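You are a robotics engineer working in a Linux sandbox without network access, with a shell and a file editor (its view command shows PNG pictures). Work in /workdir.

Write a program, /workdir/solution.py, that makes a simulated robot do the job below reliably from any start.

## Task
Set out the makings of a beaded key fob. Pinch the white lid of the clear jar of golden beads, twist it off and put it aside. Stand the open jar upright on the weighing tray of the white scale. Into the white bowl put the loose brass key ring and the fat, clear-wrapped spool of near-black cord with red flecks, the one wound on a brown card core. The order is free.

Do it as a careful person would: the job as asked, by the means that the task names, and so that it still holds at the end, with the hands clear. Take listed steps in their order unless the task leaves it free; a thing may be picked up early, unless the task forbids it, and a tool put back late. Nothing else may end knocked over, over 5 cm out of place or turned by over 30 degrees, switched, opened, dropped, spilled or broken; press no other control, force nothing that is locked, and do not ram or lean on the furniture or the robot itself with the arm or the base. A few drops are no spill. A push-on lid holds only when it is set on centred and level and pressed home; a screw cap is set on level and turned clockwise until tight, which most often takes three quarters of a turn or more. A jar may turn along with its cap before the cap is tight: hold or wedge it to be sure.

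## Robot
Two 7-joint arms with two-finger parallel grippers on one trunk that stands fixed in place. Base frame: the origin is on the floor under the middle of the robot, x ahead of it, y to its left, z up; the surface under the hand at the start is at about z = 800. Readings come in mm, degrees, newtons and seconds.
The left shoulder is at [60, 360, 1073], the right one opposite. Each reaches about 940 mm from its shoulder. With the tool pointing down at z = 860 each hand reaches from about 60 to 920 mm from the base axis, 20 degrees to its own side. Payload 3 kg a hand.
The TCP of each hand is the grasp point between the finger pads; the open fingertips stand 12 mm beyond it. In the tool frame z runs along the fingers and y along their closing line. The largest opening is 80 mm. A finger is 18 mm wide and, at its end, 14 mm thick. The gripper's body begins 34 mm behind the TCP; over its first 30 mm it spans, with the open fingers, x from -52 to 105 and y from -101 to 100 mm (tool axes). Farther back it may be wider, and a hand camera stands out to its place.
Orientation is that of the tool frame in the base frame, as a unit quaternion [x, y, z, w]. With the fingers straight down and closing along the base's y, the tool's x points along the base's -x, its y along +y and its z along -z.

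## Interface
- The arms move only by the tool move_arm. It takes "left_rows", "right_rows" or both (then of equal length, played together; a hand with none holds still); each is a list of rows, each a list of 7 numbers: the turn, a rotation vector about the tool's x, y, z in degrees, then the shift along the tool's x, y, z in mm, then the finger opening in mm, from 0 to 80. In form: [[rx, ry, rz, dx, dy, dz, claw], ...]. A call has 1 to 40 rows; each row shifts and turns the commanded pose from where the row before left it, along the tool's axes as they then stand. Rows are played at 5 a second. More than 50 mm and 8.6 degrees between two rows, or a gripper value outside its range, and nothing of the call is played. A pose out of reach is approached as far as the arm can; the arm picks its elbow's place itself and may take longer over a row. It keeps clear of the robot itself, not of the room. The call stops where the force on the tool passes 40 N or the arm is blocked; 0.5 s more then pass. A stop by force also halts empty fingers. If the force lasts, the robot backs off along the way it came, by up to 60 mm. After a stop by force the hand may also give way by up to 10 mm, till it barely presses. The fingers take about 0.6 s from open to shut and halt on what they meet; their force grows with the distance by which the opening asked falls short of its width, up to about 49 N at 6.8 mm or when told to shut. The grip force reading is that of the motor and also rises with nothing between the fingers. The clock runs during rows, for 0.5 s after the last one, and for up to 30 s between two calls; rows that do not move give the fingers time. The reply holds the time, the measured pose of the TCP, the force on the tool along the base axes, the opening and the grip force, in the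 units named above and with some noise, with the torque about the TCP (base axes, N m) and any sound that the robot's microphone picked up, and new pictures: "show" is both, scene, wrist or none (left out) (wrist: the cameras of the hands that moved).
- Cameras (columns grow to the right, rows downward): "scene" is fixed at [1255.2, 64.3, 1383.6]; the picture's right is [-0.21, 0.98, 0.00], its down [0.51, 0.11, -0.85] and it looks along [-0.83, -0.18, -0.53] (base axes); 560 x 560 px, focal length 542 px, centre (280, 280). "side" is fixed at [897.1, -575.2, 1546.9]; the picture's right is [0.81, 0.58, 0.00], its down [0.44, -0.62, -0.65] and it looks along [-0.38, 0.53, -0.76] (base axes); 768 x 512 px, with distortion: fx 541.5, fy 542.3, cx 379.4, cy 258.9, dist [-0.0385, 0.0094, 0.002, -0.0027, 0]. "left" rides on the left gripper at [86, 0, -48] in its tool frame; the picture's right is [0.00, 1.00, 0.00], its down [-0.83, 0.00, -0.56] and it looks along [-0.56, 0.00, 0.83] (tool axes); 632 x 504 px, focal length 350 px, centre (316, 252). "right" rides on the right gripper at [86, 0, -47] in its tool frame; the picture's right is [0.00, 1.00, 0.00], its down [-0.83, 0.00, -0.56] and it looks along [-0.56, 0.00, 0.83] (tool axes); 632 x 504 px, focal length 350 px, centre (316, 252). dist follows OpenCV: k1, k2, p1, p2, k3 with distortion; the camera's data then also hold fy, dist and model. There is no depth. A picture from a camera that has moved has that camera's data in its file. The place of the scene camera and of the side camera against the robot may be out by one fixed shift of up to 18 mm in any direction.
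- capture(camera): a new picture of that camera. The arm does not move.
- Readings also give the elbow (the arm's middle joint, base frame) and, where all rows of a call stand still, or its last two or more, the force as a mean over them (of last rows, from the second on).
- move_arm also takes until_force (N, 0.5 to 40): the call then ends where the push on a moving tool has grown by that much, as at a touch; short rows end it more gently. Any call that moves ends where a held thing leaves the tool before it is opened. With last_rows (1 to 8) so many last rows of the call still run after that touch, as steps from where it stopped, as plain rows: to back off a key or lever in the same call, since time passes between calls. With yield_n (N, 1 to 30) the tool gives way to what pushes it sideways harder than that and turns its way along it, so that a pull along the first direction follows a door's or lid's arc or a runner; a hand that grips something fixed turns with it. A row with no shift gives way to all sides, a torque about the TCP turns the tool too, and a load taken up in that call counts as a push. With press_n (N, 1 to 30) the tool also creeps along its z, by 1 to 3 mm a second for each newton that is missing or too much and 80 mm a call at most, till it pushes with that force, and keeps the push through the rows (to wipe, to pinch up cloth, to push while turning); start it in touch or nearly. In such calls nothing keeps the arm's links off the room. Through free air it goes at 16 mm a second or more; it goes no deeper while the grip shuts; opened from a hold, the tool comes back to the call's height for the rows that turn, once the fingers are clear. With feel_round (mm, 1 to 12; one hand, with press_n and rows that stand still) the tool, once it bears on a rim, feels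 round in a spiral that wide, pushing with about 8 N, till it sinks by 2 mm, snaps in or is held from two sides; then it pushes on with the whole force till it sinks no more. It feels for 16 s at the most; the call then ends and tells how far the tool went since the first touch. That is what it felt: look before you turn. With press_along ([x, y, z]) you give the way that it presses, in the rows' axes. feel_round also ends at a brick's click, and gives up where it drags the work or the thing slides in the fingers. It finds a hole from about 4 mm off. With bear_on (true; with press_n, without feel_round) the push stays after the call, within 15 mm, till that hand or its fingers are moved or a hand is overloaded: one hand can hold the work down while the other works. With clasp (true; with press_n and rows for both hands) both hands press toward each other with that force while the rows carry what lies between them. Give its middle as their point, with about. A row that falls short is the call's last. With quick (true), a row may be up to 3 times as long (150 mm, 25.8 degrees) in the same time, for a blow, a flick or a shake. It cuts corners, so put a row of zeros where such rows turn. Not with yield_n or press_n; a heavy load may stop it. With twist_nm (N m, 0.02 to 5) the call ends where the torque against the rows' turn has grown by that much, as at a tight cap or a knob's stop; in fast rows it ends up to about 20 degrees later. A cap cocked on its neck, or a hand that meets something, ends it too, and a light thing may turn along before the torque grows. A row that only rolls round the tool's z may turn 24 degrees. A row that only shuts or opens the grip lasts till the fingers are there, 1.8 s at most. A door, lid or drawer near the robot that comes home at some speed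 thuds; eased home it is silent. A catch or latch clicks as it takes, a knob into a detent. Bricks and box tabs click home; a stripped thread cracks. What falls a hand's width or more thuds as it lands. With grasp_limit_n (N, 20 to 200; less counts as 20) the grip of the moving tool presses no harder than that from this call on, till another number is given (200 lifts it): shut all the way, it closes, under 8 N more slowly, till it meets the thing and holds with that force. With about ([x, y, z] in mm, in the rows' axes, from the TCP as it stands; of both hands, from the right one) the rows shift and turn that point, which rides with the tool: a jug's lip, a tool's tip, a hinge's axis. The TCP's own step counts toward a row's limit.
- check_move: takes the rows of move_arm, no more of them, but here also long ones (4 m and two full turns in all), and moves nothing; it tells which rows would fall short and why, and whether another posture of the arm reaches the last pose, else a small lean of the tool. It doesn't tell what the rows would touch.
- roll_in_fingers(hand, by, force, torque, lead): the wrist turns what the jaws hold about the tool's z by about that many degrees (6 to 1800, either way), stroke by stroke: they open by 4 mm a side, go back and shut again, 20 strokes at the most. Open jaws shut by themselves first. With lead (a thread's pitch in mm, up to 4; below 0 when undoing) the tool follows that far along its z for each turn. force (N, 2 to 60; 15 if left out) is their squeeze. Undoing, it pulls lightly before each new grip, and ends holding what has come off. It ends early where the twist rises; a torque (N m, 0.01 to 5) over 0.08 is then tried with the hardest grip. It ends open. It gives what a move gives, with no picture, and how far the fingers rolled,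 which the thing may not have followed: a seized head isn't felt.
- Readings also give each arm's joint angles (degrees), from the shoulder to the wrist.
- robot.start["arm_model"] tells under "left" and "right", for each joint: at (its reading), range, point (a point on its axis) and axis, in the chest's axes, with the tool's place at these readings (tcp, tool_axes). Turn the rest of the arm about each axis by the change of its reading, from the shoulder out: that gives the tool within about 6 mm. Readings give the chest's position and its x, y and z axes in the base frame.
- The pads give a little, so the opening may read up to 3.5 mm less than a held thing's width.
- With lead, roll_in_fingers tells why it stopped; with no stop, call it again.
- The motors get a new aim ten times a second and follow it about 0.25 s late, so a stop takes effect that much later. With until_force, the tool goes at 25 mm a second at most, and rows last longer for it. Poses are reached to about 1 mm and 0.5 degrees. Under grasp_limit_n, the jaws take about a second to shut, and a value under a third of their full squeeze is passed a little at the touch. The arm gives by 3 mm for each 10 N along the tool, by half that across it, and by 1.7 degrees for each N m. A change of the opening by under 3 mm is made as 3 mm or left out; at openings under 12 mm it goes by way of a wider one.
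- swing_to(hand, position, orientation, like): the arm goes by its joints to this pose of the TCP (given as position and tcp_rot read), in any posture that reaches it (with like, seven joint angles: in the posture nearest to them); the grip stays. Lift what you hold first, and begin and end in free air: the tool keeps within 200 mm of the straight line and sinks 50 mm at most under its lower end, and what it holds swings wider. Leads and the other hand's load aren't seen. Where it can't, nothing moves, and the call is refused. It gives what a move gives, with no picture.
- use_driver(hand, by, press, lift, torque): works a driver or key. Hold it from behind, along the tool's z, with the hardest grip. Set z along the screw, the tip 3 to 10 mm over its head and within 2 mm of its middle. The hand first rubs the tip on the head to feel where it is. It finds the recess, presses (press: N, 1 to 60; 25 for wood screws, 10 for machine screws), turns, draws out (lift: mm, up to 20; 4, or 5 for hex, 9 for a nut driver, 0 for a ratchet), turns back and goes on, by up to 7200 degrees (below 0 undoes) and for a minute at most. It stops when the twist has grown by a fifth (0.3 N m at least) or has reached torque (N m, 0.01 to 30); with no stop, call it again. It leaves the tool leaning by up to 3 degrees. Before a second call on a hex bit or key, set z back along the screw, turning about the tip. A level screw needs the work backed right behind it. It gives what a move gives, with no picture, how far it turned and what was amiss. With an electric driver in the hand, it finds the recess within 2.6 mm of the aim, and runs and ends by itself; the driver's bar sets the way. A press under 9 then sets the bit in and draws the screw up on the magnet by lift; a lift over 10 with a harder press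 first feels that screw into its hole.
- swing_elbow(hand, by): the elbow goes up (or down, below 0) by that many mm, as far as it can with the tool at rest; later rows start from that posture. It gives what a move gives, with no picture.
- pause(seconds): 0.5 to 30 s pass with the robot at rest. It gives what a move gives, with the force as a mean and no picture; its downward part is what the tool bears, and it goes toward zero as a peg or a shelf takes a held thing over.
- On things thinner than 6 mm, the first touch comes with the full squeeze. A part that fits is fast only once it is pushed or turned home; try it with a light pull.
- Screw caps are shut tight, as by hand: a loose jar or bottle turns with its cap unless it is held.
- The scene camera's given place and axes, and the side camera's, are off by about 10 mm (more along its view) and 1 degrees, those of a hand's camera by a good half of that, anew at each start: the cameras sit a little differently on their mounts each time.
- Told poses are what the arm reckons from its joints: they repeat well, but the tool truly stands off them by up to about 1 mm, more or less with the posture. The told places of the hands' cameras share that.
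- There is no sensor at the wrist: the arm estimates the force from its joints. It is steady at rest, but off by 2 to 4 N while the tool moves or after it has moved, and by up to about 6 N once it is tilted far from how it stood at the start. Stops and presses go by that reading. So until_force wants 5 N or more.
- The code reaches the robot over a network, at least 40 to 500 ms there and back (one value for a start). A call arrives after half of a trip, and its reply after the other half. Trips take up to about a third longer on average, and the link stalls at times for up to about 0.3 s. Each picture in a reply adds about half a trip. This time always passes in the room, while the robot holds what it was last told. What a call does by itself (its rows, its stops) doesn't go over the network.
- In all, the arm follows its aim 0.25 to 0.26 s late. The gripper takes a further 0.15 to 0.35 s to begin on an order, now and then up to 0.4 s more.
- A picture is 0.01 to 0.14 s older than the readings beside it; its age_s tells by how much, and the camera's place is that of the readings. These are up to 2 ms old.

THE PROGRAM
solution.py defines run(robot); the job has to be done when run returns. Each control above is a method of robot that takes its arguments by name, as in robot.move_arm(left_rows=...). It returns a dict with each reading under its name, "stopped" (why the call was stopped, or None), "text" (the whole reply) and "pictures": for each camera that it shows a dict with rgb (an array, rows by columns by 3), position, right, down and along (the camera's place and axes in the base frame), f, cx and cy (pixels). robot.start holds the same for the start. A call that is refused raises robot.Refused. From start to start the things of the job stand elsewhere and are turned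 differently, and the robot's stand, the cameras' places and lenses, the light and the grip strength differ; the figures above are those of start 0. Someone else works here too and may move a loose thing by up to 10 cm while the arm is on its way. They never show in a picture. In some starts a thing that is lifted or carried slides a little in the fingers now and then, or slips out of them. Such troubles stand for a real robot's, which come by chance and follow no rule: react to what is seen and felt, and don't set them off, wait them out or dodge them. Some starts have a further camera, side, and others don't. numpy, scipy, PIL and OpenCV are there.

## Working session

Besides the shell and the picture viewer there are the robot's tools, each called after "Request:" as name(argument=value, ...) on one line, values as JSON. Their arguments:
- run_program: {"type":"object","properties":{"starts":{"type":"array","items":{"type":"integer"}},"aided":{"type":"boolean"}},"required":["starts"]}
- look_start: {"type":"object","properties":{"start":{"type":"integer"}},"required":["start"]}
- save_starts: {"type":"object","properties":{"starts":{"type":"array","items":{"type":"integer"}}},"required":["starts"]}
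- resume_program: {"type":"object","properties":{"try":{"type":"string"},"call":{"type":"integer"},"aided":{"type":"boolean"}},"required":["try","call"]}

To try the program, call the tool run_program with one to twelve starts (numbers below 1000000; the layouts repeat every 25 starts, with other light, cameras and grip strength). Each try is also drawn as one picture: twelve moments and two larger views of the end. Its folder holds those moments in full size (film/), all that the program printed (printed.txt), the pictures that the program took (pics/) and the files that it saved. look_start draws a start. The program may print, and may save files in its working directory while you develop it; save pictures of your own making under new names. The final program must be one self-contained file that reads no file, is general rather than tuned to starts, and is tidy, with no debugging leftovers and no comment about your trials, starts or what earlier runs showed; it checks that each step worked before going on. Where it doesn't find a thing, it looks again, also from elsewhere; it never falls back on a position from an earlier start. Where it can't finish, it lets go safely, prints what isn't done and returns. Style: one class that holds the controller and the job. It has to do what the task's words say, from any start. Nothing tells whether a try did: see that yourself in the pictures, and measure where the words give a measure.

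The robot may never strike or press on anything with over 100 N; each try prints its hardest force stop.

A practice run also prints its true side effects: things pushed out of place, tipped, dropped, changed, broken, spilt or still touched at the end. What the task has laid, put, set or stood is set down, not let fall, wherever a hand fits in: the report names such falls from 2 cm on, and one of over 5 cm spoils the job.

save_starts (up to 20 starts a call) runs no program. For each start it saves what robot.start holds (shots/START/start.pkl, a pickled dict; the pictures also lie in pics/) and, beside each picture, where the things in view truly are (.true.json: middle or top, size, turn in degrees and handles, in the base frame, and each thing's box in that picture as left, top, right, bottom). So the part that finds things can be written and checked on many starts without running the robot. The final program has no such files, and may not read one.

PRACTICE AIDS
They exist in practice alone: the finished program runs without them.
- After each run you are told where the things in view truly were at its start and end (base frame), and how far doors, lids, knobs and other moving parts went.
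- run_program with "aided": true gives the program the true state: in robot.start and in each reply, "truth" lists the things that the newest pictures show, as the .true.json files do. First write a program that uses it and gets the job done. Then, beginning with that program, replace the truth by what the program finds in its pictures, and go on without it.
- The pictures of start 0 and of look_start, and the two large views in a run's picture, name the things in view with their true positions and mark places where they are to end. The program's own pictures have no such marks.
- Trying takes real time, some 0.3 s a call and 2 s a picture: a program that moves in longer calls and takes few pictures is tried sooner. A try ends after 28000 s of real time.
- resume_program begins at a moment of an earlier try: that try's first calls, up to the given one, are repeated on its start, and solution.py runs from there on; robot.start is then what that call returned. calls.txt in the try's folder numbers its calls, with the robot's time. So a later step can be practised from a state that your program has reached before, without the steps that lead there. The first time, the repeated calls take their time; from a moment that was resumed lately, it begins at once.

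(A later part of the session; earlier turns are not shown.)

```bash
cd /workdir; ls; ls dev; diff dev/core_v42.py dev/core.py; cat dev/x5.py; cat dev/build.sh
```

```text
dev
pics
runs
shots
solution.py
start0
aided1.py
base.py
build.sh
c1.py
c2.py
c3.py
c4.py
c5.py
c6.py
core.py
core_v15.py
core_v17.py
core_v28.py
core_v36.py
core_v42.py
data.py
e1.py
e10.py
e2.py
e2b.py
e3.py
e5.py
e6.py
e7.py
e8.py
e9.py
ev.py
extra.py
f1.py
f2.py
fj.py
fj2.py
ft.py
mont.py
rule.py
sheet.py
stress.py
t1.py
t2.py
t3.py
t4.py
t5.py
t6.py
tab.py
vis.py
vw.py
wrap.py
x1.py
x2.py
x3.py
x4.py
x5.py
758a759,762
>         across = self.down(spool.yaw).apply([0, 1, 0])[:2]
>         for away in (across, -across):
>             if np.linalg.norm(spool.xy - 47 * away - self.seen['bowl'].xy) < 70:
>                 return self.draw_spool(spool, away)
770a775,783
> 
>     def draw_spool(self, spool, away):
>         """A spool beside the bowl leaves no room for a finger: press lightly on its top and draw it away."""
>         self.fingers(RIGHT, 0)
>         xy, facing = spool.xy + 5 * away, self.facing(RIGHT, spool.xy, spool.yaw % 180 - 90)
>         top = self.lower(RIGHT, xy, BENCH + 2 * SPOOL_RADIUS + FINGERTIP, facing, beyond=6)
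>         spool.xy = xy + 70 * away
>         self.play(RIGHT, self.rows_through(RIGHT, [([*spool.xy, top], facing, 4)]))
>         self.rise(RIGHT, top + HOVER)

ATTEMPTS = 4
def _main(J):
    J.clear_hands(); J.search(RIGHT, 'lid'); J.calibrate(RIGHT, 'lid')
    J.seen['spool'] = SimpleNamespace(xy=np.array([630., -90.]), z=868, yaw=0, upright=False)
    print('spool:', J.achieve(J.spool_is_in_bowl, J.put_spool_in_bowl))
    J.clear_hands()
cat /workdir/dev/core.py /workdir/dev/wrap.py $1 > /workdir/solution.py
```

```bash
cd /workdir; sed -n 1,330p dev/core.py
```

```text
"""Set out the makings of a beaded key fob, guided by the two hand cameras.

Lengths are in mm, angles in degrees, places in the robot's base frame.
"""
from functools import partial
from itertools import product
from types import SimpleNamespace

import cv2
import numpy as np
from scipy.spatial.transform import Rotation

LEFT, RIGHT = 'left', 'right'
SHOULDER = {LEFT: np.array([60.0, 360.0]), RIGHT: np.array([60.0, -360.0])}
REACH = 780.0                           # from the shoulder, with the fingers pointing down
YAW_RANGE = (-100.0, 135.0)             # of the right hand, with the fingers pointing down
FINGERTIP = 12.0                        # beyond the TCP
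HOVER = 60.0                            # of the TCP over what a close look measures

BENCH = 800.0
AREA = (420.0, 880.0, -620.0, 500.0)    # the bench within reach: x from, x to, y from, y to
PAN = BENCH + 18
BOWL_RIM, BOWL_FLOOR = BENCH + 46, BENCH + 7
LID_TOP, NECK_BAND = 96.0, 77.0         # over the jar's base
LID_GRIP, BODY_GRIP = 92.5, 66.0
LID_HEIGHT, JAR_RADIUS = 15.0, 30.0
SPOOL_RADIUS, SPOOL_LENGTH = 18.0, 68.0
SPOOL_AIM = 8.0                         # from the middle of a lying spool's slanted outline toward the camera
WIDTH = {'closed jar': 49.5, 'fallen jar': 49.5, 'lid': 49.5, 'open jar': 58.5, 'ring': 24.0, 'spool': 36.5}

CARRY = BOWL_RIM + 12                   # underside of a load on its way
TRANSIT = BENCH + 130                   # an empty hand passes over the jar
OVERVIEW = BENCH + 330
PARK = {LEFT: (440.0, 460.0), RIGHT: (440.0, -480.0)}
LOOKOUTS = {LEFT: ((520, 230), (520, 30), (520, -150), (650, 230), (520, 400)),
            RIGHT: ((520, -230), (520, -20), (520, -430), (650, -230), (650, -30), (430, -130))}
WIDE, CLOSE = 2.0, 1.0                  # grid steps of a look over the bench and of a look at one place
BURNT_OUT = np.log(245)                 # lightness at which a picture loses its colour
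ATTEMPTS = 8


class KeyFobJob:
    """Controller for the two arms, finders for the things, and the steps of the job."""

    def __init__(self, robot):
        self.robot = robot
        self.now = robot.start
        self.claw = {LEFT: 80.0, RIGHT: 80.0}
        self.load = {LEFT: None, RIGHT: None}
        self.offset = {}                # of each camera on its mount
        self.tint = {}                  # the bench's colour in each camera
        self.views = {}                 # pictures taken since the last move
        self.seen = {}                  # the latest sighting of each thing
        self.mistakes = []              # sightings that a close look did not bear out
        self.troubles = 0
        self.bench = None
        self.twists_left = 0            # before the lid is loosened anew
        self.lid_loosened = self.lid_laid = self.ring_laid = False

    # ------------------------------------------------------------------ arms

    def pose(self, hand):
        return np.array(self.now[hand + '_position'], float), Rotation.from_quat(self.now[hand + '_tcp_rot'])

    @staticmethod
    def down(yaw, pitch=0):
        """Fingers down. A pitch about the closing line raises the camera's side."""
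        return Rotation.from_euler('ZY', [yaw, 180 + pitch], degrees=True)

    @staticmethod
    def bearing(way):
        return np.degrees(np.arctan2(way[1], way[0]))

    def facing(self, hand, xy, yaw, pitch=0):
        """Fingers down, leaning outward only as far as the reach demands."""
        out = xy - SHOULDER[hand]
        far = np.linalg.norm(out)
        lean = np.radians(np.clip((far - REACH) / 4, 0, 25))
        return Rotation.from_rotvec(np.array([out[1], -out[0], 0]) / far * lean) * self.down(yaw, pitch)

    def play(self, hand, rows, **options):
        """Play rows and tell whether they were cut short. Losing a load is an error."""
        for first in range(0, len(rows), 40):
            part = [[*map(float, row), self.claw[hand]] for row in rows[first:first + 40]]
            self.now = self.robot.move_arm(**{hand + '_rows': part}, **options)
            self.views.clear()
            load = self.load[hand]
            if load and self.now[hand + '_opening'] < WIDTH[load.name] - 8:
                self.load[hand] = None
                self.seen[load.name].xy = self.pose(hand)[0][:2]
                raise RuntimeError(f'the {load.name} slipped out of the fingers')
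            if self.now['stopped']:
                return True
        return False

    def rows_through(self, hand, stops):
        """Rows along straight lines through stops of (position, orientation, mm per row)."""
        position, facing = self.pose(hand)
        rows = []
        for goal, turned, step in stops:
            shift, spin = np.subtract(goal, position), (facing.inv() * turned).as_rotvec()
            swing = 6 if self.load[hand] else 8
            count = int(max(np.linalg.norm(shift) / step, np.degrees(np.linalg.norm(spin)) / swing)) + 1
            for i in range(count):
                axes = facing * Rotation.from_rotvec(spin * i / count)
                rows.append([*np.degrees(spin / count), *axes.inv().apply(shift / count)])
            position, facing = goal, turned
        return rows

    def move(self, hand, goal, facing, via=(), step=45):
        """Go to a pose, by way of other poses if given, and make sure of having arrived."""
        step = min(step, 25) if self.load[hand] else step
        for _ in range(3):
            position, turned = self.pose(hand)
            if np.linalg.norm(position - goal) < 3 and (turned.inv() * facing).magnitude() < 0.03:
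                return
            if self.play(hand, self.rows_through(hand, [(*stop, step) for stop in (*via, (goal, facing))])):
                raise RuntimeError(f'the {hand} hand was stopped on its way')
            via = ()
        if np.linalg.norm(self.pose(hand)[0] - goal) > 6:
            raise RuntimeError(f'the {hand} hand does not reach {np.round(goal)}')

    def rise(self, hand, z):
        position, facing = self.pose(hand)
        self.move(hand, [*position[:2], max(z, position[2])], facing)

    def travel(self, hand, xy, z, yaw):
        """Go to a place over the bench: up, across and down. A load stays as low as it can."""
        position, turned = self.pose(hand)
        facing = self.facing(hand, xy, yaw)
        via = []
        if np.linalg.norm(position[:2] - xy) > 25:
            level = min(z, position[2]) if self.load[hand] else TRANSIT
            if position[2] < level - 3:
                via.append(([*position[:2], level], turned))
            if z < level - 3:
                via.append(([*xy, level], facing))
        self.move(hand, [*xy, z], facing, via)

    def park(self, hand):
        self.claw[hand] = 80.0
        self.travel(hand, np.array(PARK[hand]), OVERVIEW, 0)

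    def lower(self, hand, xy, level, facing, beyond=0.0):
        """Lower the hand to a level, or a little beyond it, ending at a touch. Give the height reached."""
        self.move(hand, [*xy, self.pose(hand)[0][2]], facing)
        for _ in range(2):
            slow_from = min(self.pose(hand)[0][2], level + 8)
            stops = [([*xy, slow_from], facing, 5), ([*xy, level - beyond], facing, 1.2 if beyond else 4)]
            touched = self.play(hand, self.rows_through(hand, stops), until_force=6)
            if not touched or self.pose(hand)[0][2] < level + 4:
                break
        return self.pose(hand)[0][2]

    def fingers(self, hand, opening):
        self.claw[hand] = float(np.clip(opening, 0, 80))
        self.play(hand, [[0] * 6] * 2)

    def grip(self, hand, name):
        """Shut the fingers and check by the width that they hold the thing."""
        self.fingers(hand, 0)
        width = self.now[hand + '_opening']
        if abs(width - WIDTH[name]) > 4:
            raise RuntimeError(f'the fingers closed to {width:.0f} mm, which is not the {name}')
        position, facing = self.pose(hand)
        self.load[hand] = SimpleNamespace(name=name, origin=position, facing=facing)

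    def release(self, hand, opening):
        self.load[hand] = None
        self.fingers(hand, opening)

    def stand(self, hand, xy, level, yaw, pitch=0):
        """Set the load down at the expected level, let go of it and draw the hand up."""
        name = self.load[hand].name
        reached = self.lower(hand, xy, level, self.facing(hand, xy, yaw, pitch), beyond=10)
        if not level - 7 < reached < level + 14:
            raise RuntimeError(f'the {name} came to rest {reached - level:.0f} mm off the expected level')
        self.release(hand, WIDTH[name] + 22)
        self.seen[name].xy = xy
        self.rise(hand, reached + HOVER)

    def clear_hands(self):
        """Put whatever is held back where it came from, then clear the hands."""
        for hand in (LEFT, RIGHT):
            for _ in range(2):
                try:
                    load = self.load[hand]
                    if load:
                        over = max(self.pose(hand)[0][2], load.origin[2] + HOVER)
                        self.rise(hand, over)
                        self.move(hand, [*load.origin[:2], over], load.facing)
                        self.lower(hand, load.origin[:2], load.origin[2], load.facing, beyond=10)
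                        self.seen[load.name].xy = load.origin[:2]
                    self.release(hand, self.now[hand + '_opening'] + 20)
                    self.rise(hand, TRANSIT + 30)
                    self.park(hand)
                    break
                except (RuntimeError, self.robot.Refused) as trouble:
                    print(f'While clearing the {hand} hand: {trouble}.')

    # -------------------------------------------------------------- pictures

    def look(self, hand):
        """A picture from the hand's camera; a new one if anything has moved since the last."""
        if hand not in self.views:
            picture = self.robot.capture(camera=hand)['pictures'][hand]
            self.views[hand] = self.study(hand, picture, self.pose(hand)[1])
        return self.views[hand]

    def study(self, hand, picture, facing):
        """Turn a picture into maps of blueness and redness against the bench, and of lightness."""
        log = np.log(cv2.GaussianBlur(picture['rgb'].astype(np.float32), (0, 0), 0.7) + 4)
        maps = np.dstack([log[..., 2] - log[..., :2].mean(2), log[..., 0] - log[..., 1], log.mean(2)])
        eye = np.asarray(picture['position'], float) + facing.apply([*self.offset.get(hand, (0, 0)), 0])
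        view = SimpleNamespace(picture=picture, maps=maps, eye=eye, last_row=int(picture['cy'] + 0.286 * picture['f']))
        plan = self.plan(view, BENCH, AREA, 4.0)
        colours = np.stack([plan.blue[plan.seen], plan.red[plan.seen]], 1)
        tint = self.tint.get(hand)
        if tint is None:
            middle = plan.seen & (np.abs(plan.xy[..., 0] - 665) < 95)
            tint = np.array([np.percentile(plan.blue[middle], 35), np.median(plan.red[middle])])
        for _ in range(4):
            near = np.abs(colours - tint).max(1) < 0.07
            if near.sum() > 300:
                tint = np.median(colours[near], 0)
        self.tint.setdefault(hand, tint)
        maps[..., :2] -= tint
        return view

    @staticmethod
    def project(view, points):
        picture, ray = view.picture, np.asarray(points, float) - view.eye
        depth = np.maximum(ray @ picture['along'], 1e-3)
        pixels = [picture['cx'] + picture['f'] * (ray @ picture['right']) / depth,
                  picture['cy'] + picture['f'] * (ray @ picture['down']) / depth]
        return np.clip(np.stack(pixels, -1), -2000, 2000).astype(np.float32)

    def sample(self, view, points):
        """The maps' values at a grid of points. The rows that show the fingers count as unseen."""
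        u, v = np.moveaxis(self.project(view, points), -1, 0).copy()
        blue, red, light = np.moveaxis(cv2.remap(view.maps, u, v, cv2.INTER_LINEAR, None, cv2.BORDER_REPLICATE), -1, 0)
        seen = (u >= 0) & (u <= view.maps.shape[1] - 1) & (v >= 0) & (v <= view.last_row)
        return SimpleNamespace(blue=blue, red=red, light=light, seen=seen, xy=points[..., :2])

    def plan(self, view, z, box, step, pad=0):
        """The picture as it falls on a level plane."""
        x, y = np.mgrid[box[0] - pad:box[1] + pad:step, box[2] - pad:box[3] + pad:step]
        return self.sample(view, np.dstack([x, y, np.full(x.shape, float(z))]))

    def rings(self, view, xy, z, radii):
        """The picture as it falls on level circles round a point."""
        spokes = np.outer(radii, np.exp(2j * np.pi * np.arange(48) / 48))
        return self.sample(view, np.dstack([xy[0] + spokes.real, xy[1] + spokes.imag, np.full(spokes.shape, float(z))]))

    def column(self, view, xy, low, high, radius):
        """The pixels that an upright cylinder covers."""
        rim = radius * np.exp(2j * np.pi * np.arange(24) / 24)
        points = [(xy[0] + p.real, xy[1] + p.imag, z) for p in rim for z in (low, high)]
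        mask = np.zeros(view.maps.shape[:2], np.uint8)
        cv2.fillConvexPoly(mask, cv2.convexHull(np.round(self.project(view, points)).astype(np.int32)), 1)
        mask[view.last_row:] = 0
        return mask > 0

    @staticmethod
    def around(xy, half):
        return xy[0] - half, xy[0] + half, xy[1] - half, xy[1] + half

    @staticmethod
    def share(flags, where):
        return float(flags[where].mean()) if where.any() else 0.0

    @staticmethod
    def contrast(layer):
        return cv2.morphologyEx(layer.copy(), cv2.MORPH_GRADIENT, np.ones((3, 3)))

    @staticmethod
    def foreign(plan):
        """How far the colour is from the bench's; over 1 is something else."""
        return np.hypot(plan.blue / 0.10, plan.red / 0.06)

    @staticmethod
    def white(plan):
        return (plan.blue > 0.03) & (np.abs(plan.red + 0.04) < 0.1) | (plan.light > BURNT_OUT)

    @staticmethod
    def bar(margin, step, yaw, length, width, shift=0):
        """The cells of a square window that a turned bar covers."""
        x, y = np.mgrid[-margin:margin + 1, -margin:margin + 1] * step
        turned = (x + 1j * y) * np.exp(-1j * np.radians(yaw)) - shift
        return (np.abs(turned.real) <= length / 2) & (np.abs(turned.imag) <= width / 2)

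    @staticmethod
    def peaks(score, margin, spacing, least):
        """The highest local maxima of a score map, away from its margin."""
        top = (score >= cv2.dilate(score, np.ones((spacing | 1, spacing | 1)))) & (score > least)
        cells = np.argwhere(top[margin:-margin, margin:-margin]) + margin
        return sorted(map(tuple, cells), key=lambda cell: -score[cell])[:40]

    def circles(self, view, z, smallest, largest, box, step, least):
        """Centres of level circles at height z, clearest first, found by edges that face one point."""
        if step == CLOSE:               # from near by, the camera's uncertain height makes sizes less sure
            smallest, largest = round(0.92 * smallest), round(1.1 * largest)
        margin = int(largest / step) + 3
        plan = self.plan(view, z, box, step, margin * step)
        edges = 0
        for layer, weight in ((plan.blue, 1.5), (plan.red, 1.5), (plan.light, 1.0)):
            layer = cv2.GaussianBlur(layer * weight, (0, 0), 1.0)
            edges = edges + (cv2.Sobel(layer, -1, 0, 1) + 1j * cv2.Sobel(layer, -1, 1, 0)) ** 2 / 64
        size = np.abs(edges) + 1e-9
        edges = edges / (size + 0.04 * np.sqrt(size)) * plan.seen
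        i, j = np.mgrid[-margin:margin + 1, -margin:margin + 1]
        score = np.zeros(edges.shape, np.float32)
        for radius in np.arange(smallest, largest + 0.1, step):
            band = np.exp(-0.5 * ((np.hypot(i, j) - radius / step) / 0.6) ** 2)
            kernel = band / band.sum() * np.exp(2j * np.arctan2(j, i))
            fits = [cv2.filter2D(np.float32(part(edges)), -1, np.float32(part(kernel))) for part in (np.real, np.imag)]
            score = np.maximum(score, sum(fits))
        for i, j in self.peaks(score, margin, int(0.6 * smallest / step), least):
            weight = np.maximum(score[i - 1:i + 2, j - 1:j + 2] - 0.8 * score[i, j], 0)
            yield np.tensordot(weight, plan.xy[i - 1:i + 2, j - 1:j + 2]) / weight.sum()

    # --------------------------------------------------------------- finders
    # Each yields likely sightings, best first: the place xy, the height z to hover over and a yaw for the hand.

    def white_disc(self, view, xy, z):
        face = self.rings(view, xy, z, [5, 11, 17])
        return self.share(self.white(face), face.seen) > 0.55 and np.std(face.blue[face.seen]) < 0.06

    def yaw_clear_of(self, xy, name, within):
        """The yaw that keeps the hand's long side square to the way to a near neighbour."""
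```

```bash
cd /workdir; sed -n 330,620p dev/core.py
```

```text
        """The yaw that keeps the hand's long side square to the way to a near neighbour."""
        way = self.seen[name].xy - xy if name in self.seen else np.array([within, 0])
        return float(np.clip(self.bearing(way), *YAW_RANGE)) if np.linalg.norm(way) < within else 0.0

    def on_scale(self, xy):
        return 'scale' in self.seen and np.linalg.norm(xy - self.seen['scale'].xy) < 75

    def find_closed_jar(self, view, box, step):
        top = BENCH + LID_TOP
        for xy in self.circles(view, top, 22, 27, box, step, 0.4 if step == CLOSE else 0.5):
            body = self.column(view, xy, BENCH + 4, BENCH + 58, 25) & ~self.column(view, xy, top - 21, top, 27)
            if self.white_disc(view, xy, top) and (step == CLOSE or self.share(view.maps[..., 0] < -0.1, body) > 0.1):
                yield SimpleNamespace(xy=xy, z=top, yaw=0.0)

    def find_fallen_jar(self, view, box, step):
        """The lid, best seen side-on, and the heading of the jar's base: a white band, then gold round the label."""
        margin = int(84 / step)
        plan = self.plan(view, BENCH + JAR_RADIUS, box, step, margin * step)
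        gold, white = (np.float32(flags & plan.seen) for flags in (plan.blue < -0.1, self.white(plan)))

        def cover(layer, heading, shift):
            band = self.bar(margin, step, heading, 18, 52, shift)
            return np.maximum(cv2.filter2D(layer, -1, band / band.sum()), 0)

        headings = np.arange(0, 360, 5 * step)
        fits = [cover(white, way, 0) * np.sqrt(cover(gold, way, 24) * cover(gold, way, 70)) for way in headings]
        for i, j in self.peaks(np.max(fits, 0), margin, margin, 0.45):
            xy, heading = plan.xy[i, j], float(headings[np.argmax([fit[i, j] for fit in fits])])
            outward = self.bearing(xy - SHOULDER[RIGHT])
            turn = (heading - outward + 100) % 360 - 100
            yield SimpleNamespace(xy=xy, z=BENCH + LID_TOP, yaw=outward + turn % 180 - 90, heading=heading,
                                  awkward=turn > 120)

    def find_lid(self, view, box, step):
        top = BENCH + LID_HEIGHT
        for xy in self.circles(view, top, 22, 27, box, step, 0.55):
            beyond = self.rings(view, xy, top, [36])
            if self.white_disc(view, xy, top) and self.share(self.foreign(beyond) < 1.2, beyond.seen) > 0.4:
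                yield SimpleNamespace(xy=xy, z=top, yaw=self.yaw_clear_of(xy, 'open jar', 150))

    def find_open_jar(self, view, box, step):
        for base in (PAN, BENCH):
            z = base + NECK_BAND
            for xy in self.circles(view, z, 21, 28, box, step, 0.45):
                band, inside = self.rings(view, xy, z, [22.5, 24, 25.5]), self.rings(view, xy, z, [6, 12, 17])
                body = self.column(view, xy, base + 4, base + 58, 25)
                if (self.on_scale(xy) == (base == PAN) and (base == PAN or not self.white_disc(view, xy, z))
                        and self.share(band.blue.max(0) > 0.06, band.seen[1]) > 0.38
                        and self.share(inside.blue < -0.12, inside.seen) < 0.88
                        and self.share(view.maps[..., 0] < -0.12, body) > 0.15):
                    yield SimpleNamespace(xy=xy, z=z, yaw=-20.0)

    def find_bowl(self, view, box, step):
        for xy in self.circles(view, BOWL_RIM, 50, 58, box, step, 0.16 if step == CLOSE else 0.45):
            wall = self.rings(view, xy, BOWL_RIM, [42, 48])
            if self.share((wall.blue > 0.06) & (wall.red < -0.02), wall.seen) > 0.35:
                yield SimpleNamespace(xy=xy, z=BOWL_RIM, yaw=self.yaw_clear_of(xy, 'open jar', 155))

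    def find_ring(self, view, box, step):
        z, margin = BENCH + 2, int(20 / step)
        plan = self.plan(view, z, box, step, margin * step)
        r = np.hypot(*np.mgrid[-margin:margin + 1, -margin:margin + 1]) * step
        wire, rest = np.abs(r - 11) < 2, (r < 6) | ((r > 16) & (r < 20))
        score = cv2.filter2D(np.clip(-plan.blue, -0.3, 0.5) * plan.seen, -1, wire / wire.sum() - rest / rest.sum())
        for cell in self.peaks(score, margin, margin, 0.04):
            xy = plan.xy[cell]
            metal, hole, beyond = (self.rings(view, xy, z, radii) for radii in ([9.5, 11, 12.5], [2, 5], [18]))
            blue, red = np.median(hole.blue), np.median(hole.red)
            plain = (np.abs(beyond.blue - blue) < 0.08) & (np.abs(beyond.red - red) < 0.06)
            doubt = max(np.std(hole.light), np.median(beyond.light) - np.median(hole.light) - 0.2, 0.04)
            gold = blue - np.median(metal.blue.min(0))
            on_bench = abs(blue) < 0.12 and abs(red) < 0.06 and plain.mean() > 0.6
            if on_bench and metal.seen.mean() > 0.9 and gold > 0.02 + doubt:
                yield SimpleNamespace(xy=xy, z=z, yaw=self.yaw_clear_of(xy, 'bowl', 170))

    def find_spool(self, view, box, step):
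        """The fat spool of near-black cord on a brown core. Less is asked of one near where it was last."""
        def near_last(spool):
            return 'spool' in self.seen and np.linalg.norm(spool.xy - self.seen['spool'].xy) < 110

        yield from filter(near_last, self.standing_spools(view, box, step))
        lying = sorted(self.lying_spools(view, box, step), key=lambda spool: -spool.merit)
        yield from (spool for spool in lying if spool.merit > (1.2 if near_last(spool) else 1.65))

    def standing_spools(self, view, box, step):
        """Brown rings round a dark hole."""
        top = BENCH + SPOOL_LENGTH
        for xy in self.circles(view, top, 11, 17, box, step, 0.35):
            hole, core, beyond = (self.rings(view, xy, top, radii) for radii in ([3, 6, 8], [11.5, 13, 14.5], [28]))
            red = np.median(hole.red)
            if (core.seen.all() and np.median(hole.light) < np.median(beyond.light) - 0.5 and red < 0.035
                    and np.mean(core.red.max(0) > max(red + 0.04, 0.05)) > 0.6):
                yield SimpleNamespace(xy=xy, z=top, yaw=0.0, upright=True)

    def lying_spools(self, view, box, step):
        """Bars of the spool's size, rated by their cord, their core and the bare bench round them."""
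        margin = int(76 / step)
        plan = self.plan(view, BENCH + SPOOL_RADIUS, box, step, margin * step)
        odd = np.clip(self.foreign(plan) - 0.5, 0, 1)
        bare = np.float32((odd < 0.2) & plan.seen)
        lit, weight = (cv2.GaussianBlur(layer, (0, 0), 30 / step) for layer in (plan.light * bare, bare))
        dark = plan.light < lit / (weight + 1e-6) - 0.55
        cord = dark & (plan.blue > -0.05) & (plan.blue < 0.22) & (plan.red > -0.04)
        core = (plan.blue < 0.03) & (plan.blue > -0.25) & (plan.red > 0.06)
        body = np.float32(np.maximum(odd, dark) * plan.seen)
        clear = cv2.erode(np.uint8(body < 0.4), np.ones((int(10 / step),) * 2)) * plan.seen
        surroundings = np.abs(np.hypot(*np.mgrid[-margin:margin + 1, -margin:margin + 1]) * step - 63) < 13
        bar = partial(self.bar, margin, step)
        yaws = np.arange(-90, 90, 5 * step)
        fits = []
        for yaw in yaws:
            inside, border = bar(yaw, 66, 32), bar(yaw, 106, 62) & ~bar(yaw, 90, 44)
            fits.append(cv2.filter2D(body, -1, inside / inside.sum() - 0.6 * border / border.sum()))
        score = np.max(fits, 0)
        for i, j in self.peaks(score, margin, int(30 / step), 0.45):
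            yaw = float(yaws[np.argmax([fit[i, j] for fit in fits])])
            cut, whole = np.s_[i - margin:i + margin + 1, j - margin:j + margin + 1], bar(yaw, 84, 32)
            cord_share, core_share = cord[cut][bar(yaw, 60, 28)].mean(), core[cut][whole].mean()
            room = clear[cut][surroundings].mean()
            merit = score[i, j] + 0.7 * room + min(cord_share, 0.3) + 2 * min(core_share, 0.08)
            if cord_share > 0.15 and plan.seen[cut][whole].mean() > 0.8:
                middle = plan.xy[i, j] + self.down(yaw).apply([SPOOL_AIM, 0, 0])[:2]
                yield SimpleNamespace(xy=middle, z=BENCH + SPOOL_LENGTH, yaw=yaw, upright=False, merit=merit)

    def find_scale(self, view, box, step):
        """The middle of the weighing tray, toward the end away from the display; if in doubt, the far end."""
        plan = self.plan(view, PAN, box, 3.0)
        white = np.uint8((plan.blue > 0.1) & (plan.red < 0.02) & plan.seen)
        white = cv2.morphologyEx(white, cv2.MORPH_CLOSE, np.ones((3, 3)))
        white = cv2.morphologyEx(white, cv2.MORPH_OPEN, cv2.getStructuringElement(cv2.MORPH_ELLIPSE, (15, 15)))
        for contour in cv2.findContours(white, cv2.RETR_EXTERNAL, cv2.CHAIN_APPROX_NONE)[0]:
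            corners = cv2.boxPoints(cv2.minAreaRect(contour))[:, ::-1] * 3.0 + plan.xy[0, 0]
            short, long = sorted((corners[1] - corners[0], corners[2] - corners[1]), key=np.linalg.norm)
            width, length = np.linalg.norm(short), np.linalg.norm(long)
            if 150 < width < 190 and 195 < length < 240 and 9 * cv2.contourArea(contour) > 0.65 * width * length:
                middle, axis = corners.mean(0), long / length
                ends = [np.median(self.rings(view, middle + way * 84 * axis, PAN, [3, 7]).red) for way in (1, -1)]
                away = np.sign(ends[0] - ends[1] if abs(ends[0] - ends[1]) > 0.03 else axis[0])
                yield SimpleNamespace(xy=middle + 18 * away * axis, z=PAN, yaw=0.0)

    # ------------------------------------------------------------- searching

    def spot(self, hand, name, near=None, within=30):
        """Look for a thing from where the hand is: all over the bench, or closely near a place."""
        finder = getattr(self, 'find_' + name.replace(' ', '_'))
        box, step = (AREA, WIDE) if near is None else (self.around(near, within), CLOSE)
        for thing in finder(self.look(hand), box, step):
            if sum(other == name and np.linalg.norm(thing.xy - xy) < 20 for other, xy in self.mistakes) < 2:
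                self.seen[name] = thing
                return thing
        return None

    def search(self, hand, *names):
        """Look from one lookout after another until one of the things is found, and give its name."""
        lookouts = np.array(LOOKOUTS[hand], float)
        if names[0] in self.seen:
            lookouts = sorted(lookouts, key=lambda xy: np.linalg.norm(xy + [100, 0] - self.seen[names[0]].xy))
        for xy in lookouts:
            self.travel(hand, xy, OVERVIEW, 0)
            for name in names:
                if self.spot(hand, name):
                    return name
        raise RuntimeError(f'the {names[0]} is not to be seen')

    def sight(self, hand, name, yaw=None):
        """Hover over a thing until a close look confirms its place. After a setback, look from another side."""
        if name not in self.seen:
            self.search(hand, name)
        for _ in range(7):
            thought = self.seen[name]
            aside = (0, 20, -20)[(self.troubles + len(self.mistakes)) % 3]
            self.travel(hand, thought.xy, thought.z + HOVER, (thought.yaw if yaw is None else yaw) + aside)
            thing = self.spot(hand, name, thought.xy)
            if not thing:
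                self.mistakes.append((name, thought.xy))
                self.search(hand, name)
            elif np.linalg.norm(thing.xy - thought.xy) < 14:
                return thing
        raise RuntimeError(f'the place of the {name} could not be confirmed')

    def calibrate(self, hand, name):
        """Find how the camera sits on its mount by looking at one thing with the wrist turned both ways."""
        if hand in self.offset:
            return
        places, axes = [], []
        for yaw in (40, -40):
            places.append(self.sight(hand, name, yaw).xy)
            axes.append(self.pose(hand)[1].as_matrix()[:2, :2])
        self.offset[hand] = np.linalg.solve(axes[0] - axes[1], places[1] - places[0])
        place = self.seen[name].xy = places[1] + axes[1] @ self.offset[hand]
        if np.linalg.norm(self.offset[hand]) > 18 or np.linalg.norm(self.sight(hand, name).xy - place) > 4:
            del self.offset[hand]
            raise RuntimeError(f'the looks at the {name} do not agree')

    def map_bench(self):
        """Note how much bare bench there is round every point on the right hand's side."""
        self.travel(RIGHT, np.array(LOOKOUTS[RIGHT][0], float), OVERVIEW, 0)
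        self.bench = self.plan(self.look(RIGHT), BENCH, AREA, 3.0)
        steps = self.contrast(cv2.medianBlur(self.bench.light.copy(), 3))
        bare = (cv2.blur(self.foreign(self.bench), (2, 2)) < 1.1) & (steps < 0.2) & self.bench.seen
        self.bench.room = 3.0 * cv2.distanceTransform(np.uint8(bare), cv2.DIST_L2, 5)

    def distance_from(self, xy):
        return np.linalg.norm(self.bench.xy - xy, axis=-1)

    def room_at(self, xy):
        return self.bench.room.flat[np.argmin(self.distance_from(xy))]

    def free_place(self, cost):
        """The place of least cost among those with room for a hand, within the right arm's reach."""
        stretch = np.maximum(self.distance_from(SHOULDER[RIGHT]) - REACH + 40, 0)
        cost = np.where(self.bench.room > 40, cost + 5 * stretch - np.minimum(self.bench.room, 80), np.inf)
        if not np.isfinite(cost.min()):
            raise RuntimeError('no free place was found on the bench')
        return self.bench.xy[np.unravel_index(np.argmin(cost), cost.shape)]

    # --------------------------------------------------------------- the lid

    def lid_is_aside(self):
        return self.lid_laid and bool(self.search(RIGHT, 'lid'))

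    def put_lid_aside(self):
        self.map_bench()
        jars = ('closed jar', 'open jar') if self.lid_loosened else ('closed jar',)
        try:
            jar = self.search(RIGHT, *jars)
        except RuntimeError:
            return self.stand_jar_up()
        for name in ('spool', 'bowl'):
            self.spot(RIGHT, name)
        if jar == 'open jar':
            lid = self.sight(RIGHT, 'lid')
            self.lower(RIGHT, lid.xy, BENCH + FINGERTIP + 1.5, self.facing(RIGHT, lid.xy, lid.yaw))
            self.grip(RIGHT, 'lid')
            self.rise(RIGHT, CARRY + FINGERTIP)
        else:
            self.calibrate(RIGHT, 'closed jar')
            if not self.twists_left:
                self.loosen_lid()
            self.unscrew_lid()
        self.carry_lid(self.place_for_lid())
        self.lid_laid = True

    def carry_lid(self, place):
        """Over the jar where the way leads by it, and low elsewhere."""
        position, facing = self.pose(RIGHT)
        low, high = CARRY + FINGERTIP, BENCH + LID_TOP + 22
        way = np.linspace(position[:2], place, 40)
        by_jar = [xy for xy in way if np.linalg.norm(xy - self.seen['open jar'].xy) < 95]
        via = [([*by_jar[i], z], facing) for i, z in ((0, high), (-1, high), (-1, low)) if by_jar]
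        self.move(RIGHT, [*place, low], self.down(0), via)
        self.stand(RIGHT, place, BENCH + FINGERTIP + 0.5, 0)

    def place_for_jar(self):
        """Where both hands reach it."""
        from_left = self.distance_from(SHOULDER[LEFT])
        return self.free_place(0.05 * from_left + np.maximum(from_left - REACH + 40, 0)
                               + np.maximum(self.bench.xy[..., 1] + 60, 0))

    def place_for_lid(self):
        """Near the jar, but out of the way of the hands and of what they will carry."""
        jar = self.distance_from(self.seen['open jar'].xy)
        cost = 0.1 * jar + 2 * np.maximum(150 - jar, 0)
        for name, gap in (('bowl', 165), ('spool', 120)):
            if name in self.seen:
                cost += 2 * np.maximum(gap - self.distance_from(self.seen[name].xy), 0)
        if 'bowl' in self.seen and 'spool' in self.seen:
            way = np.linspace(self.seen['spool'].xy, self.seen['bowl'].xy, 12)
            cost += 0.5 * np.maximum(100 - np.min([self.distance_from(xy) for xy in way], 0), 0)
        return self.free_place(cost)

    def stand_jar_up(self):
        """Take a fallen jar by its lid and swing it upright. Where the wrist cannot, only turn it round."""
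        place = self.free_place(0.3 * self.distance_from(SHOULDER[RIGHT] + [520, 160]))
        level, over = BENCH + JAR_RADIUS, [*place, CARRY + JAR_RADIUS]
        self.search(RIGHT, 'fallen jar')
        self.claw[RIGHT] = 70.0
        jar = self.sight(RIGHT, 'fallen jar')
        yaw, pitch = (jar.heading - 180, 0) if jar.awkward else (jar.heading, -20)
        if self.lower(RIGHT, jar.xy, level, self.down(yaw, pitch)) > level + 4:
            raise RuntimeError('the hand did not get down to the fallen jar')
        self.grip(RIGHT, 'fallen jar')
        self.rise(RIGHT, over[2])
        self.move(RIGHT, over, self.down(0, pitch))
        if jar.awkward:
            self.move(RIGHT, over, self.down(130))
            return self.stand(RIGHT, place, level, 130)
        self.move(RIGHT, [*place, CARRY + LID_GRIP], self.down(-90, 70), [(over, self.down(-90, pitch))])
        self.stand(RIGHT, place, BENCH + LID_TOP - LID_HEIGHT / 2, -90, 70)
        self.rise(RIGHT, TRANSIT + 60)
```

```bash
cd /workdir; sed -n 620,900p dev/core.py; cat dev/wrap.py; ls runs | tail -30
```

```text
    def pinch_lid(self, yaw):
        self.claw[RIGHT] = 80.0
        xy = self.sight(RIGHT, 'closed jar').xy
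        if self.lower(RIGHT, xy, BENCH + LID_GRIP, self.down(yaw)) > BENCH + LID_GRIP + 4:
            raise RuntimeError('a finger came down on the lid')
        self.grip(RIGHT, 'closed jar')
        return xy

    def loosen_lid(self):
        """Offer the jar to the left hand, break the lid loose, and stand the jar where both hands reach."""
        place = self.place_for_jar()
        self.pinch_lid(0)
        self.rise(RIGHT, CARRY + LID_GRIP)
        self.move(RIGHT, [*place, CARRY + LID_GRIP], self.down(0))
        tilt = Rotation.from_euler('x', 40, degrees=True)
        side = tilt * Rotation.from_matrix([[0, 1, 0], [0, 0, -1], [-1, 0, 0]])
        body, way = np.array([*place, BENCH + 120]), side.apply([0, 0, 1])
        self.move(RIGHT, body + tilt.apply([0, 0, 67]), tilt * self.down(30))
        self.move(LEFT, body - 70 * way, side, [(body - 110 * way + [0, 0, 30], side)])
        try:
            self.move(LEFT, body - way, side, step=10)
            self.grip(LEFT, 'open jar')
            if self.play(RIGHT, [[0, 0, -6, 0, 0, -0.06]] * 20):
                raise RuntimeError('the lid did not turn')
            self.lid_loosened, self.twists_left = True, 2
        finally:
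            self.release(LEFT, 80)
            self.move(LEFT, body - 110 * way, side)
            self.park(LEFT)
        self.move(RIGHT, [*place, BENCH + LID_GRIP + 30], self.down(0), [([*place, CARRY + LID_GRIP], self.down(40))])
        self.stand(RIGHT, place, BENCH + LID_GRIP + 1, 0)

    def unscrew_lid(self):
        """Turn the loosened lid off while pressing, so that the bench holds the jar still."""
        xy = self.pinch_lid(-110)
        self.twists_left -= 1
        self.play(RIGHT, [[0] * 6] * 8 + [[0, 0, -8.4, 0, 0, 0]] * 30, press_n=25)
        facing = self.load[RIGHT].facing = self.pose(RIGHT)[1]
        self.move(RIGHT, [*xy, BENCH + LID_GRIP + 45], facing)
        if not self.spot(RIGHT, 'open jar', xy, 8):
            if self.lower(RIGHT, xy + [6, 0], BENCH + LID_GRIP + 4, facing) < BENCH + LID_GRIP + 6:
                raise RuntimeError('the lid has not come off')
            self.rise(RIGHT, BENCH + LID_GRIP + 45)
            self.seen['open jar'] = SimpleNamespace(xy=xy, z=BENCH + NECK_BAND, yaw=-20.0)
        self.load[RIGHT].name = 'lid'
        self.seen['lid'] = SimpleNamespace(xy=xy, z=BENCH + LID_HEIGHT, yaw=0.0)

    # --------------------------------------------------------------- the jar

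    def jar_is_on_scale(self):
        self.park(RIGHT)
        self.search(LEFT, 'scale')
        jar = self.spot(LEFT, 'open jar', self.seen['scale'].xy, 50)
        return bool(jar) and np.linalg.norm(jar.xy - self.seen['scale'].xy) < 35

    def stand_jar_on_scale(self):
        self.spot(LEFT, 'bowl')
        if 'open jar' in self.seen and np.linalg.norm(self.seen['open jar'].xy - SHOULDER[LEFT]) > REACH:
            self.park(LEFT)
            self.map_bench()
            self.carry_jar(RIGHT, self.place_for_jar(), BENCH)
            self.park(RIGHT)
        self.carry_jar(LEFT, self.seen['scale'].xy, PAN)

    def carry_jar(self, hand, place, surface):
        self.claw[hand] = 80.0
        self.calibrate(hand, 'open jar')
        jar = self.sight(hand, 'open jar')
        level = jar.z - NECK_BAND + BODY_GRIP
        if self.lower(hand, jar.xy, level, self.down(jar.yaw)) > level + 4:
            raise RuntimeError('a finger came down on the jar')
        self.grip(hand, 'open jar')
        self.rise(hand, CARRY + BODY_GRIP)
        *via, goal = [([*xy, CARRY + BODY_GRIP], self.facing(hand, xy, 0)) for xy in self.way_past_bowl(jar.xy, place)]
        self.move(hand, *goal, via)
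        self.stand(hand, place, surface + BODY_GRIP, 0)

    def way_past_bowl(self, start, goal):
        """Points up to the goal that do not lead over the bowl. They pass it on the side of the bench's middle."""
        bowl = self.seen['bowl'].xy if 'bowl' in self.seen else np.full(2, np.inf)
        if np.linalg.norm(np.linspace(start, goal, 40) - bowl, axis=1).min() > 90:
            return [goal]
        aside, onward = 95 * np.sign(goal[0] - 28 - bowl[0]), 50 * np.sign(goal[1] - start[1])
        return [bowl + [aside, -onward], bowl + [aside, onward], goal]

    # ---------------------------------------------------- the ring and spool

    def bowl_contents(self):
        """Whether the bowl shows the gold of the ring, and whether it is full of the spool's edges."""
        self.park(LEFT)
        self.claw[RIGHT] = 80.0
        xy = self.sight(RIGHT, 'bowl', 0).xy
        view = self.look(RIGHT)
        floor = self.rings(view, xy, BOWL_FLOOR + 3, np.arange(2, 30, 1.5))
        inside = self.plan(view, BOWL_RIM - 16, self.around(xy, 44), 1.0)
        edges = self.contrast(inside.light) > 0.15
        return (self.share(floor.blue < -0.1, floor.seen) > 0.015,
                self.share(edges, inside.seen & (np.linalg.norm(inside.xy - xy, axis=-1) < 44)) > 0.3)

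    def ring_is_in_bowl(self):
        ring, spool = self.bowl_contents()
        self.ring_laid = self.ring_laid if spool else ring
        return self.ring_laid

    def put_ring_in_bowl(self):
        """Both fingertips have to reach the bench, so a hand that must lean does so about its closing line.

        A ring under the bowl's flared rim is reached from the side, which nudges the bowl along.
        """
        self.search(RIGHT, 'ring')
        self.claw[RIGHT] = 48.0
        ring = self.sight(RIGHT, 'ring')
        xy, yaw, out = ring.xy, ring.yaw, ring.xy - SHOULDER[RIGHT]
        if np.linalg.norm(out) > REACH + 6:
            yaw = self.bearing(out)
            xy = self.sight(RIGHT, 'ring', yaw).xy + 4 * out / np.linalg.norm(out)
        bowl, facing = self.seen['bowl'], self.facing(RIGHT, xy, yaw)
        nudge = (bowl.xy - xy) * max(64 / np.linalg.norm(bowl.xy - xy) - 1, 0)
        if self.lower(RIGHT, xy - nudge, BENCH + FINGERTIP, facing, beyond=7) > BENCH + FINGERTIP + 4:
            raise RuntimeError('the hand met something beside the ring')
        self.play(RIGHT, [[0, 0, 0, 0, 0, -0.8]])
        self.move(RIGHT, [*xy, self.pose(RIGHT)[0][2]], facing, step=4)
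        bowl.xy = bowl.xy + nudge
        self.grip(RIGHT, 'ring')
        carry = BOWL_RIM + FINGERTIP + 6
        self.bring_to_bowl(carry)
        self.lay_in_bowl(carry, BOWL_FLOOR + FINGERTIP + 8, 0)
        self.ring_laid = True

    def spool_is_in_bowl(self):
        return self.bowl_contents()[1]

    def put_spool_in_bowl(self):
        self.search(RIGHT, 'spool')
        self.claw[RIGHT] = 80.0
        spool = self.sight(RIGHT, 'spool')
        if spool.upright:
            return self.tip_spool(spool.xy)
        across = self.down(spool.yaw).apply([0, 1, 0])[:2]
        for away in (across, -across):
            if np.linalg.norm(spool.xy - 47 * away - self.seen['bowl'].xy) < 70:
                return self.draw_spool(spool, away)
        level = BENCH + SPOOL_RADIUS + 2
        reached = self.lower(RIGHT, spool.xy, level, self.facing(RIGHT, spool.xy, spool.yaw))
        if reached > level + 9:
            raise RuntimeError('the hand met something beside the spool')
        self.grip(RIGHT, 'spool')
        carry = CARRY + reached - BENCH
        self.bring_to_bowl(carry)
        position, facing = self.pose(RIGHT)
        if self.lower(RIGHT, position[:2], reached + 14, facing) > reached + 18:
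            self.load[RIGHT].origin, self.load[RIGHT].facing = self.pose(RIGHT)
            raise RuntimeError('the spool has slid and hangs from the fingers')
        self.lay_in_bowl(carry, BOWL_RIM - 9 + reached - level, 12)

    def draw_spool(self, spool, away):
        """A spool beside the bowl leaves no room for a finger: press lightly on its top and draw it away."""
        self.fingers(RIGHT, 0)
        xy, facing = spool.xy + 5 * away, self.facing(RIGHT, spool.xy, spool.yaw % 180 - 90)
        top = self.lower(RIGHT, xy, BENCH + 2 * SPOOL_RADIUS + FINGERTIP, facing, beyond=6)
        spool.xy = xy + 70 * away
        self.play(RIGHT, self.rows_through(RIGHT, [([*spool.xy, top], facing, 4)]))
        self.rise(RIGHT, top + HOVER)

    def tip_spool(self, xy):
        """Lay a standing spool down toward free bench: take it with the hand leaning one way, and lean the other."""
        self.map_bench()
        ways = {yaw: self.down(yaw).apply([1, 0, 0])[:2] for yaw in range(-90, 121, 30)}
        yaw = max(ways, key=lambda yaw: min(self.room_at(xy + far * ways[yaw]) for far in (60, 110, 160)))
        spool, level = self.sight(RIGHT, 'spool', yaw), BENCH + SPOOL_LENGTH - 6
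        self.lower(RIGHT, spool.xy, level, self.down(yaw, 35))
        self.grip(RIGHT, 'spool')
        self.rise(RIGHT, level + 8)
        spool.xy = spool.xy + 50 * ways[yaw]
        self.lower(RIGHT, spool.xy, level - 20, self.down(yaw, -30), beyond=10)
        self.release(RIGHT, 80)
        self.rise(RIGHT, level + HOVER)

    def bring_to_bowl(self, carry):
        """Carry the load to just short of the bowl."""
        self.rise(RIGHT, carry)
        bowl = self.seen['bowl']
        way = self.pose(RIGHT)[0][:2] - bowl.xy
        if np.linalg.norm(way) > 120:
            self.travel(RIGHT, bowl.xy + 120 * way / np.linalg.norm(way), carry, bowl.yaw)

    def lay_in_bowl(self, carry, level, beyond):
        """Pass the load over the rim, see that the bowl is still there, and lay the load on its bottom.

        A load that catches on the rim, as the flap of the spool's wrap can, is dipped in with one end first.
        """
        bowl = self.seen['bowl']
        over = [*bowl.xy, carry]
        self.rise(RIGHT, carry)
        self.move(RIGHT, over, self.facing(RIGHT, bowl.xy, bowl.yaw), step=15)
        if not self.spot(RIGHT, 'bowl', bowl.xy, 12):
            raise RuntimeError('the bowl is no longer in its place')
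        for slack, (yaw, dip) in product((11, 22), ((bowl.yaw, 0), (-60, 30), (100, -30))):
            flat = self.facing(RIGHT, bowl.xy, yaw)
            self.move(RIGHT, over, flat)
            if self.lower(RIGHT, bowl.xy, level, self.facing(RIGHT, bowl.xy, yaw, dip), beyond) < level + slack:
                self.release(RIGHT, self.now[RIGHT + '_opening'] + 9)
                self.rise(RIGHT, BOWL_RIM + HOVER)
                return
            self.move(RIGHT, over, flat)
        raise RuntimeError('the load does not go down into the bowl')

    # --------------------------------------------------------------- the job

    def achieve(self, is_done, action):
        """Check, act and check again, clearing the hands after any trouble."""
        self.troubles = 0
        for attempt in range(ATTEMPTS + 1):
            self.mistakes.clear()
            try:
                if is_done():
                    return True
                if attempt < ATTEMPTS:
                    action()
            except (RuntimeError, self.robot.Refused) as trouble:
                print(f'Trouble: {trouble}.')
                self.troubles += 1
                self.clear_hands()
        return False

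    def jar_was_opened(self):
        return 'open jar' in self.seen

    def jar_is_out_of_the_way(self):
        return self.jar_was_opened() and self.on_scale(self.seen['open jar'].xy)

    def run(self):
        """Each step has a condition for beginning, a check and an action. All are checked once more at the end."""
        steps = {
            'the lid twisted off and put aside': (lambda: True, self.lid_is_aside, self.put_lid_aside),
            'the open jar on the scale': (self.jar_was_opened, self.jar_is_on_scale, self.stand_jar_on_scale),
            'the key ring in the bowl': (self.jar_is_out_of_the_way, self.ring_is_in_bowl, self.put_ring_in_bowl),
            'the spool in the bowl': (self.jar_is_out_of_the_way, self.spool_is_in_bowl, self.put_spool_in_bowl)}
        self.clear_hands()
        done = [goal for goal, (can_begin, *step) in steps.items() if can_begin() and self.achieve(*step)]
        still_done = [goal for goal in done if self.achieve(*steps[goal][1:])]
        self.clear_hands()
        for goal in steps:
            print('Done:' if goal in still_done else 'Not done:', goal)


def run(robot):
    KeyFobJob(robot).run()


# ---- development wrapper (logging only)
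import pickle, builtins, time, traceback
_log = open('log.txt', 'a', buffering=1)
def _say(*a): _log.write(' '.join(str(x) for x in a) + '\n')
def print(*a):
    _say('PRINT', *a); builtins.print(*a)
class _Proxy:
    def __init__(s, robot): s.r = robot; s.start = robot.start; s.Refused = robot.Refused; s.n = 0; s.calls = 0; s.job = None
    def move_arm(s, **k):
        rep = s.r.move_arm(**k); s.calls += 1
        h = 'left' if 'left_rows' in k else 'right'
        e = (Rotation.from_quat(rep[h + '_tcp_rot']) * Rotation.from_quat([0, 1, 0, 0])).as_euler('xyz', degrees=True)
        who = [f.name for f in traceback.extract_stack()[:-2]][-3:]
        _say('#%d %.1f' % (s.calls, rep['t']), h[0], '.'.join(who), len(k[h + '_rows']), rep[h + '_position'], np.round(e).astype(int).tolist(), 'F', rep[h + '_wrist_force'], 'o', rep[h + '_opening'], rep[h + '_grip_force'], (rep['stopped'] or '')[:90], 'J', np.round(rep[h + '_joint angles']).astype(int).tolist(), [l[:260] for l in rep['text'].split('\n') if not l.startswith(('t:', 'left_', 'right_', 'chest', 'left joints', 'right joints'))])
        return rep
    def capture(s, camera):
        rep = s.r.capture(camera=camera); s.calls += 1; s.n += 1
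        p, R = s.job.pose(camera)
        pic = dict(rep['pictures'][camera]); pic['rgb'] = cv2.imencode('.png', pic['rgb'])[1]
        pickle.dump(dict(pic=pic, cam=camera, pose=(p, R.as_matrix()), offset=s.job.offset.get(camera), tint=s.job.tint.get(camera), seen=dict(s.job.seen), load=s.job.load[camera] and s.job.load[camera].name, truth=rep.get('truth')), open('view_%03d.pkl' % s.calls, 'wb'))
        _say('#%d look' % s.calls, camera[0])
        return rep
def _traced(name):
    f = getattr(KeyFobJob, name)
    def g(self, *a, **k):
        out = f(self, *a, **k)
        show = {q: (np.round(v, 2).tolist() if not isinstance(v, (bool, np.bool_)) else v) for q, v in vars(out).items()} if isinstance(out, SimpleNamespace) else out
        _say('     ', name, [x for x in a if isinstance(x, str)], '->', show, np.round(self.offset.get(a[0], 0), 1) if name == 'calibrate' else '')
        return out
    setattr(KeyFobJob, name, g)
for _n in ('spot', 'calibrate', 'free_place', 'bowl_contents'): _traced(_n)
def run(robot):
    np.set_printoptions(suppress=True, precision=3)
    proxy = _Proxy(robot); job = proxy.job = KeyFobJob(proxy)
    globals().get('_main', KeyFobJob.run)(job)
041_start152
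042_start148
042_start150
042_start151
042_start152
043_start155
043_start156
043_start157
043_start158
043_start159
043_start160
043_start161
043_start162
043_start163
043_start164
043_start165
043_start166
044_start157
045_start167
045_start168
045_start169
045_start170
045_start171
045_start172
045_start173
045_start174
045_start175
045_start176
045_start177
045_start179
```

```bash
cd /workdir; ls runs/045_start179; grep -n "" runs/045_start179/log.txt | sed -n 125,200p | cut -c1-230
```

```text
calls.txt
film
film.png
pics
printed.txt
solution.pygrep: runs/045_start179/log.txt: No such file or directory
```

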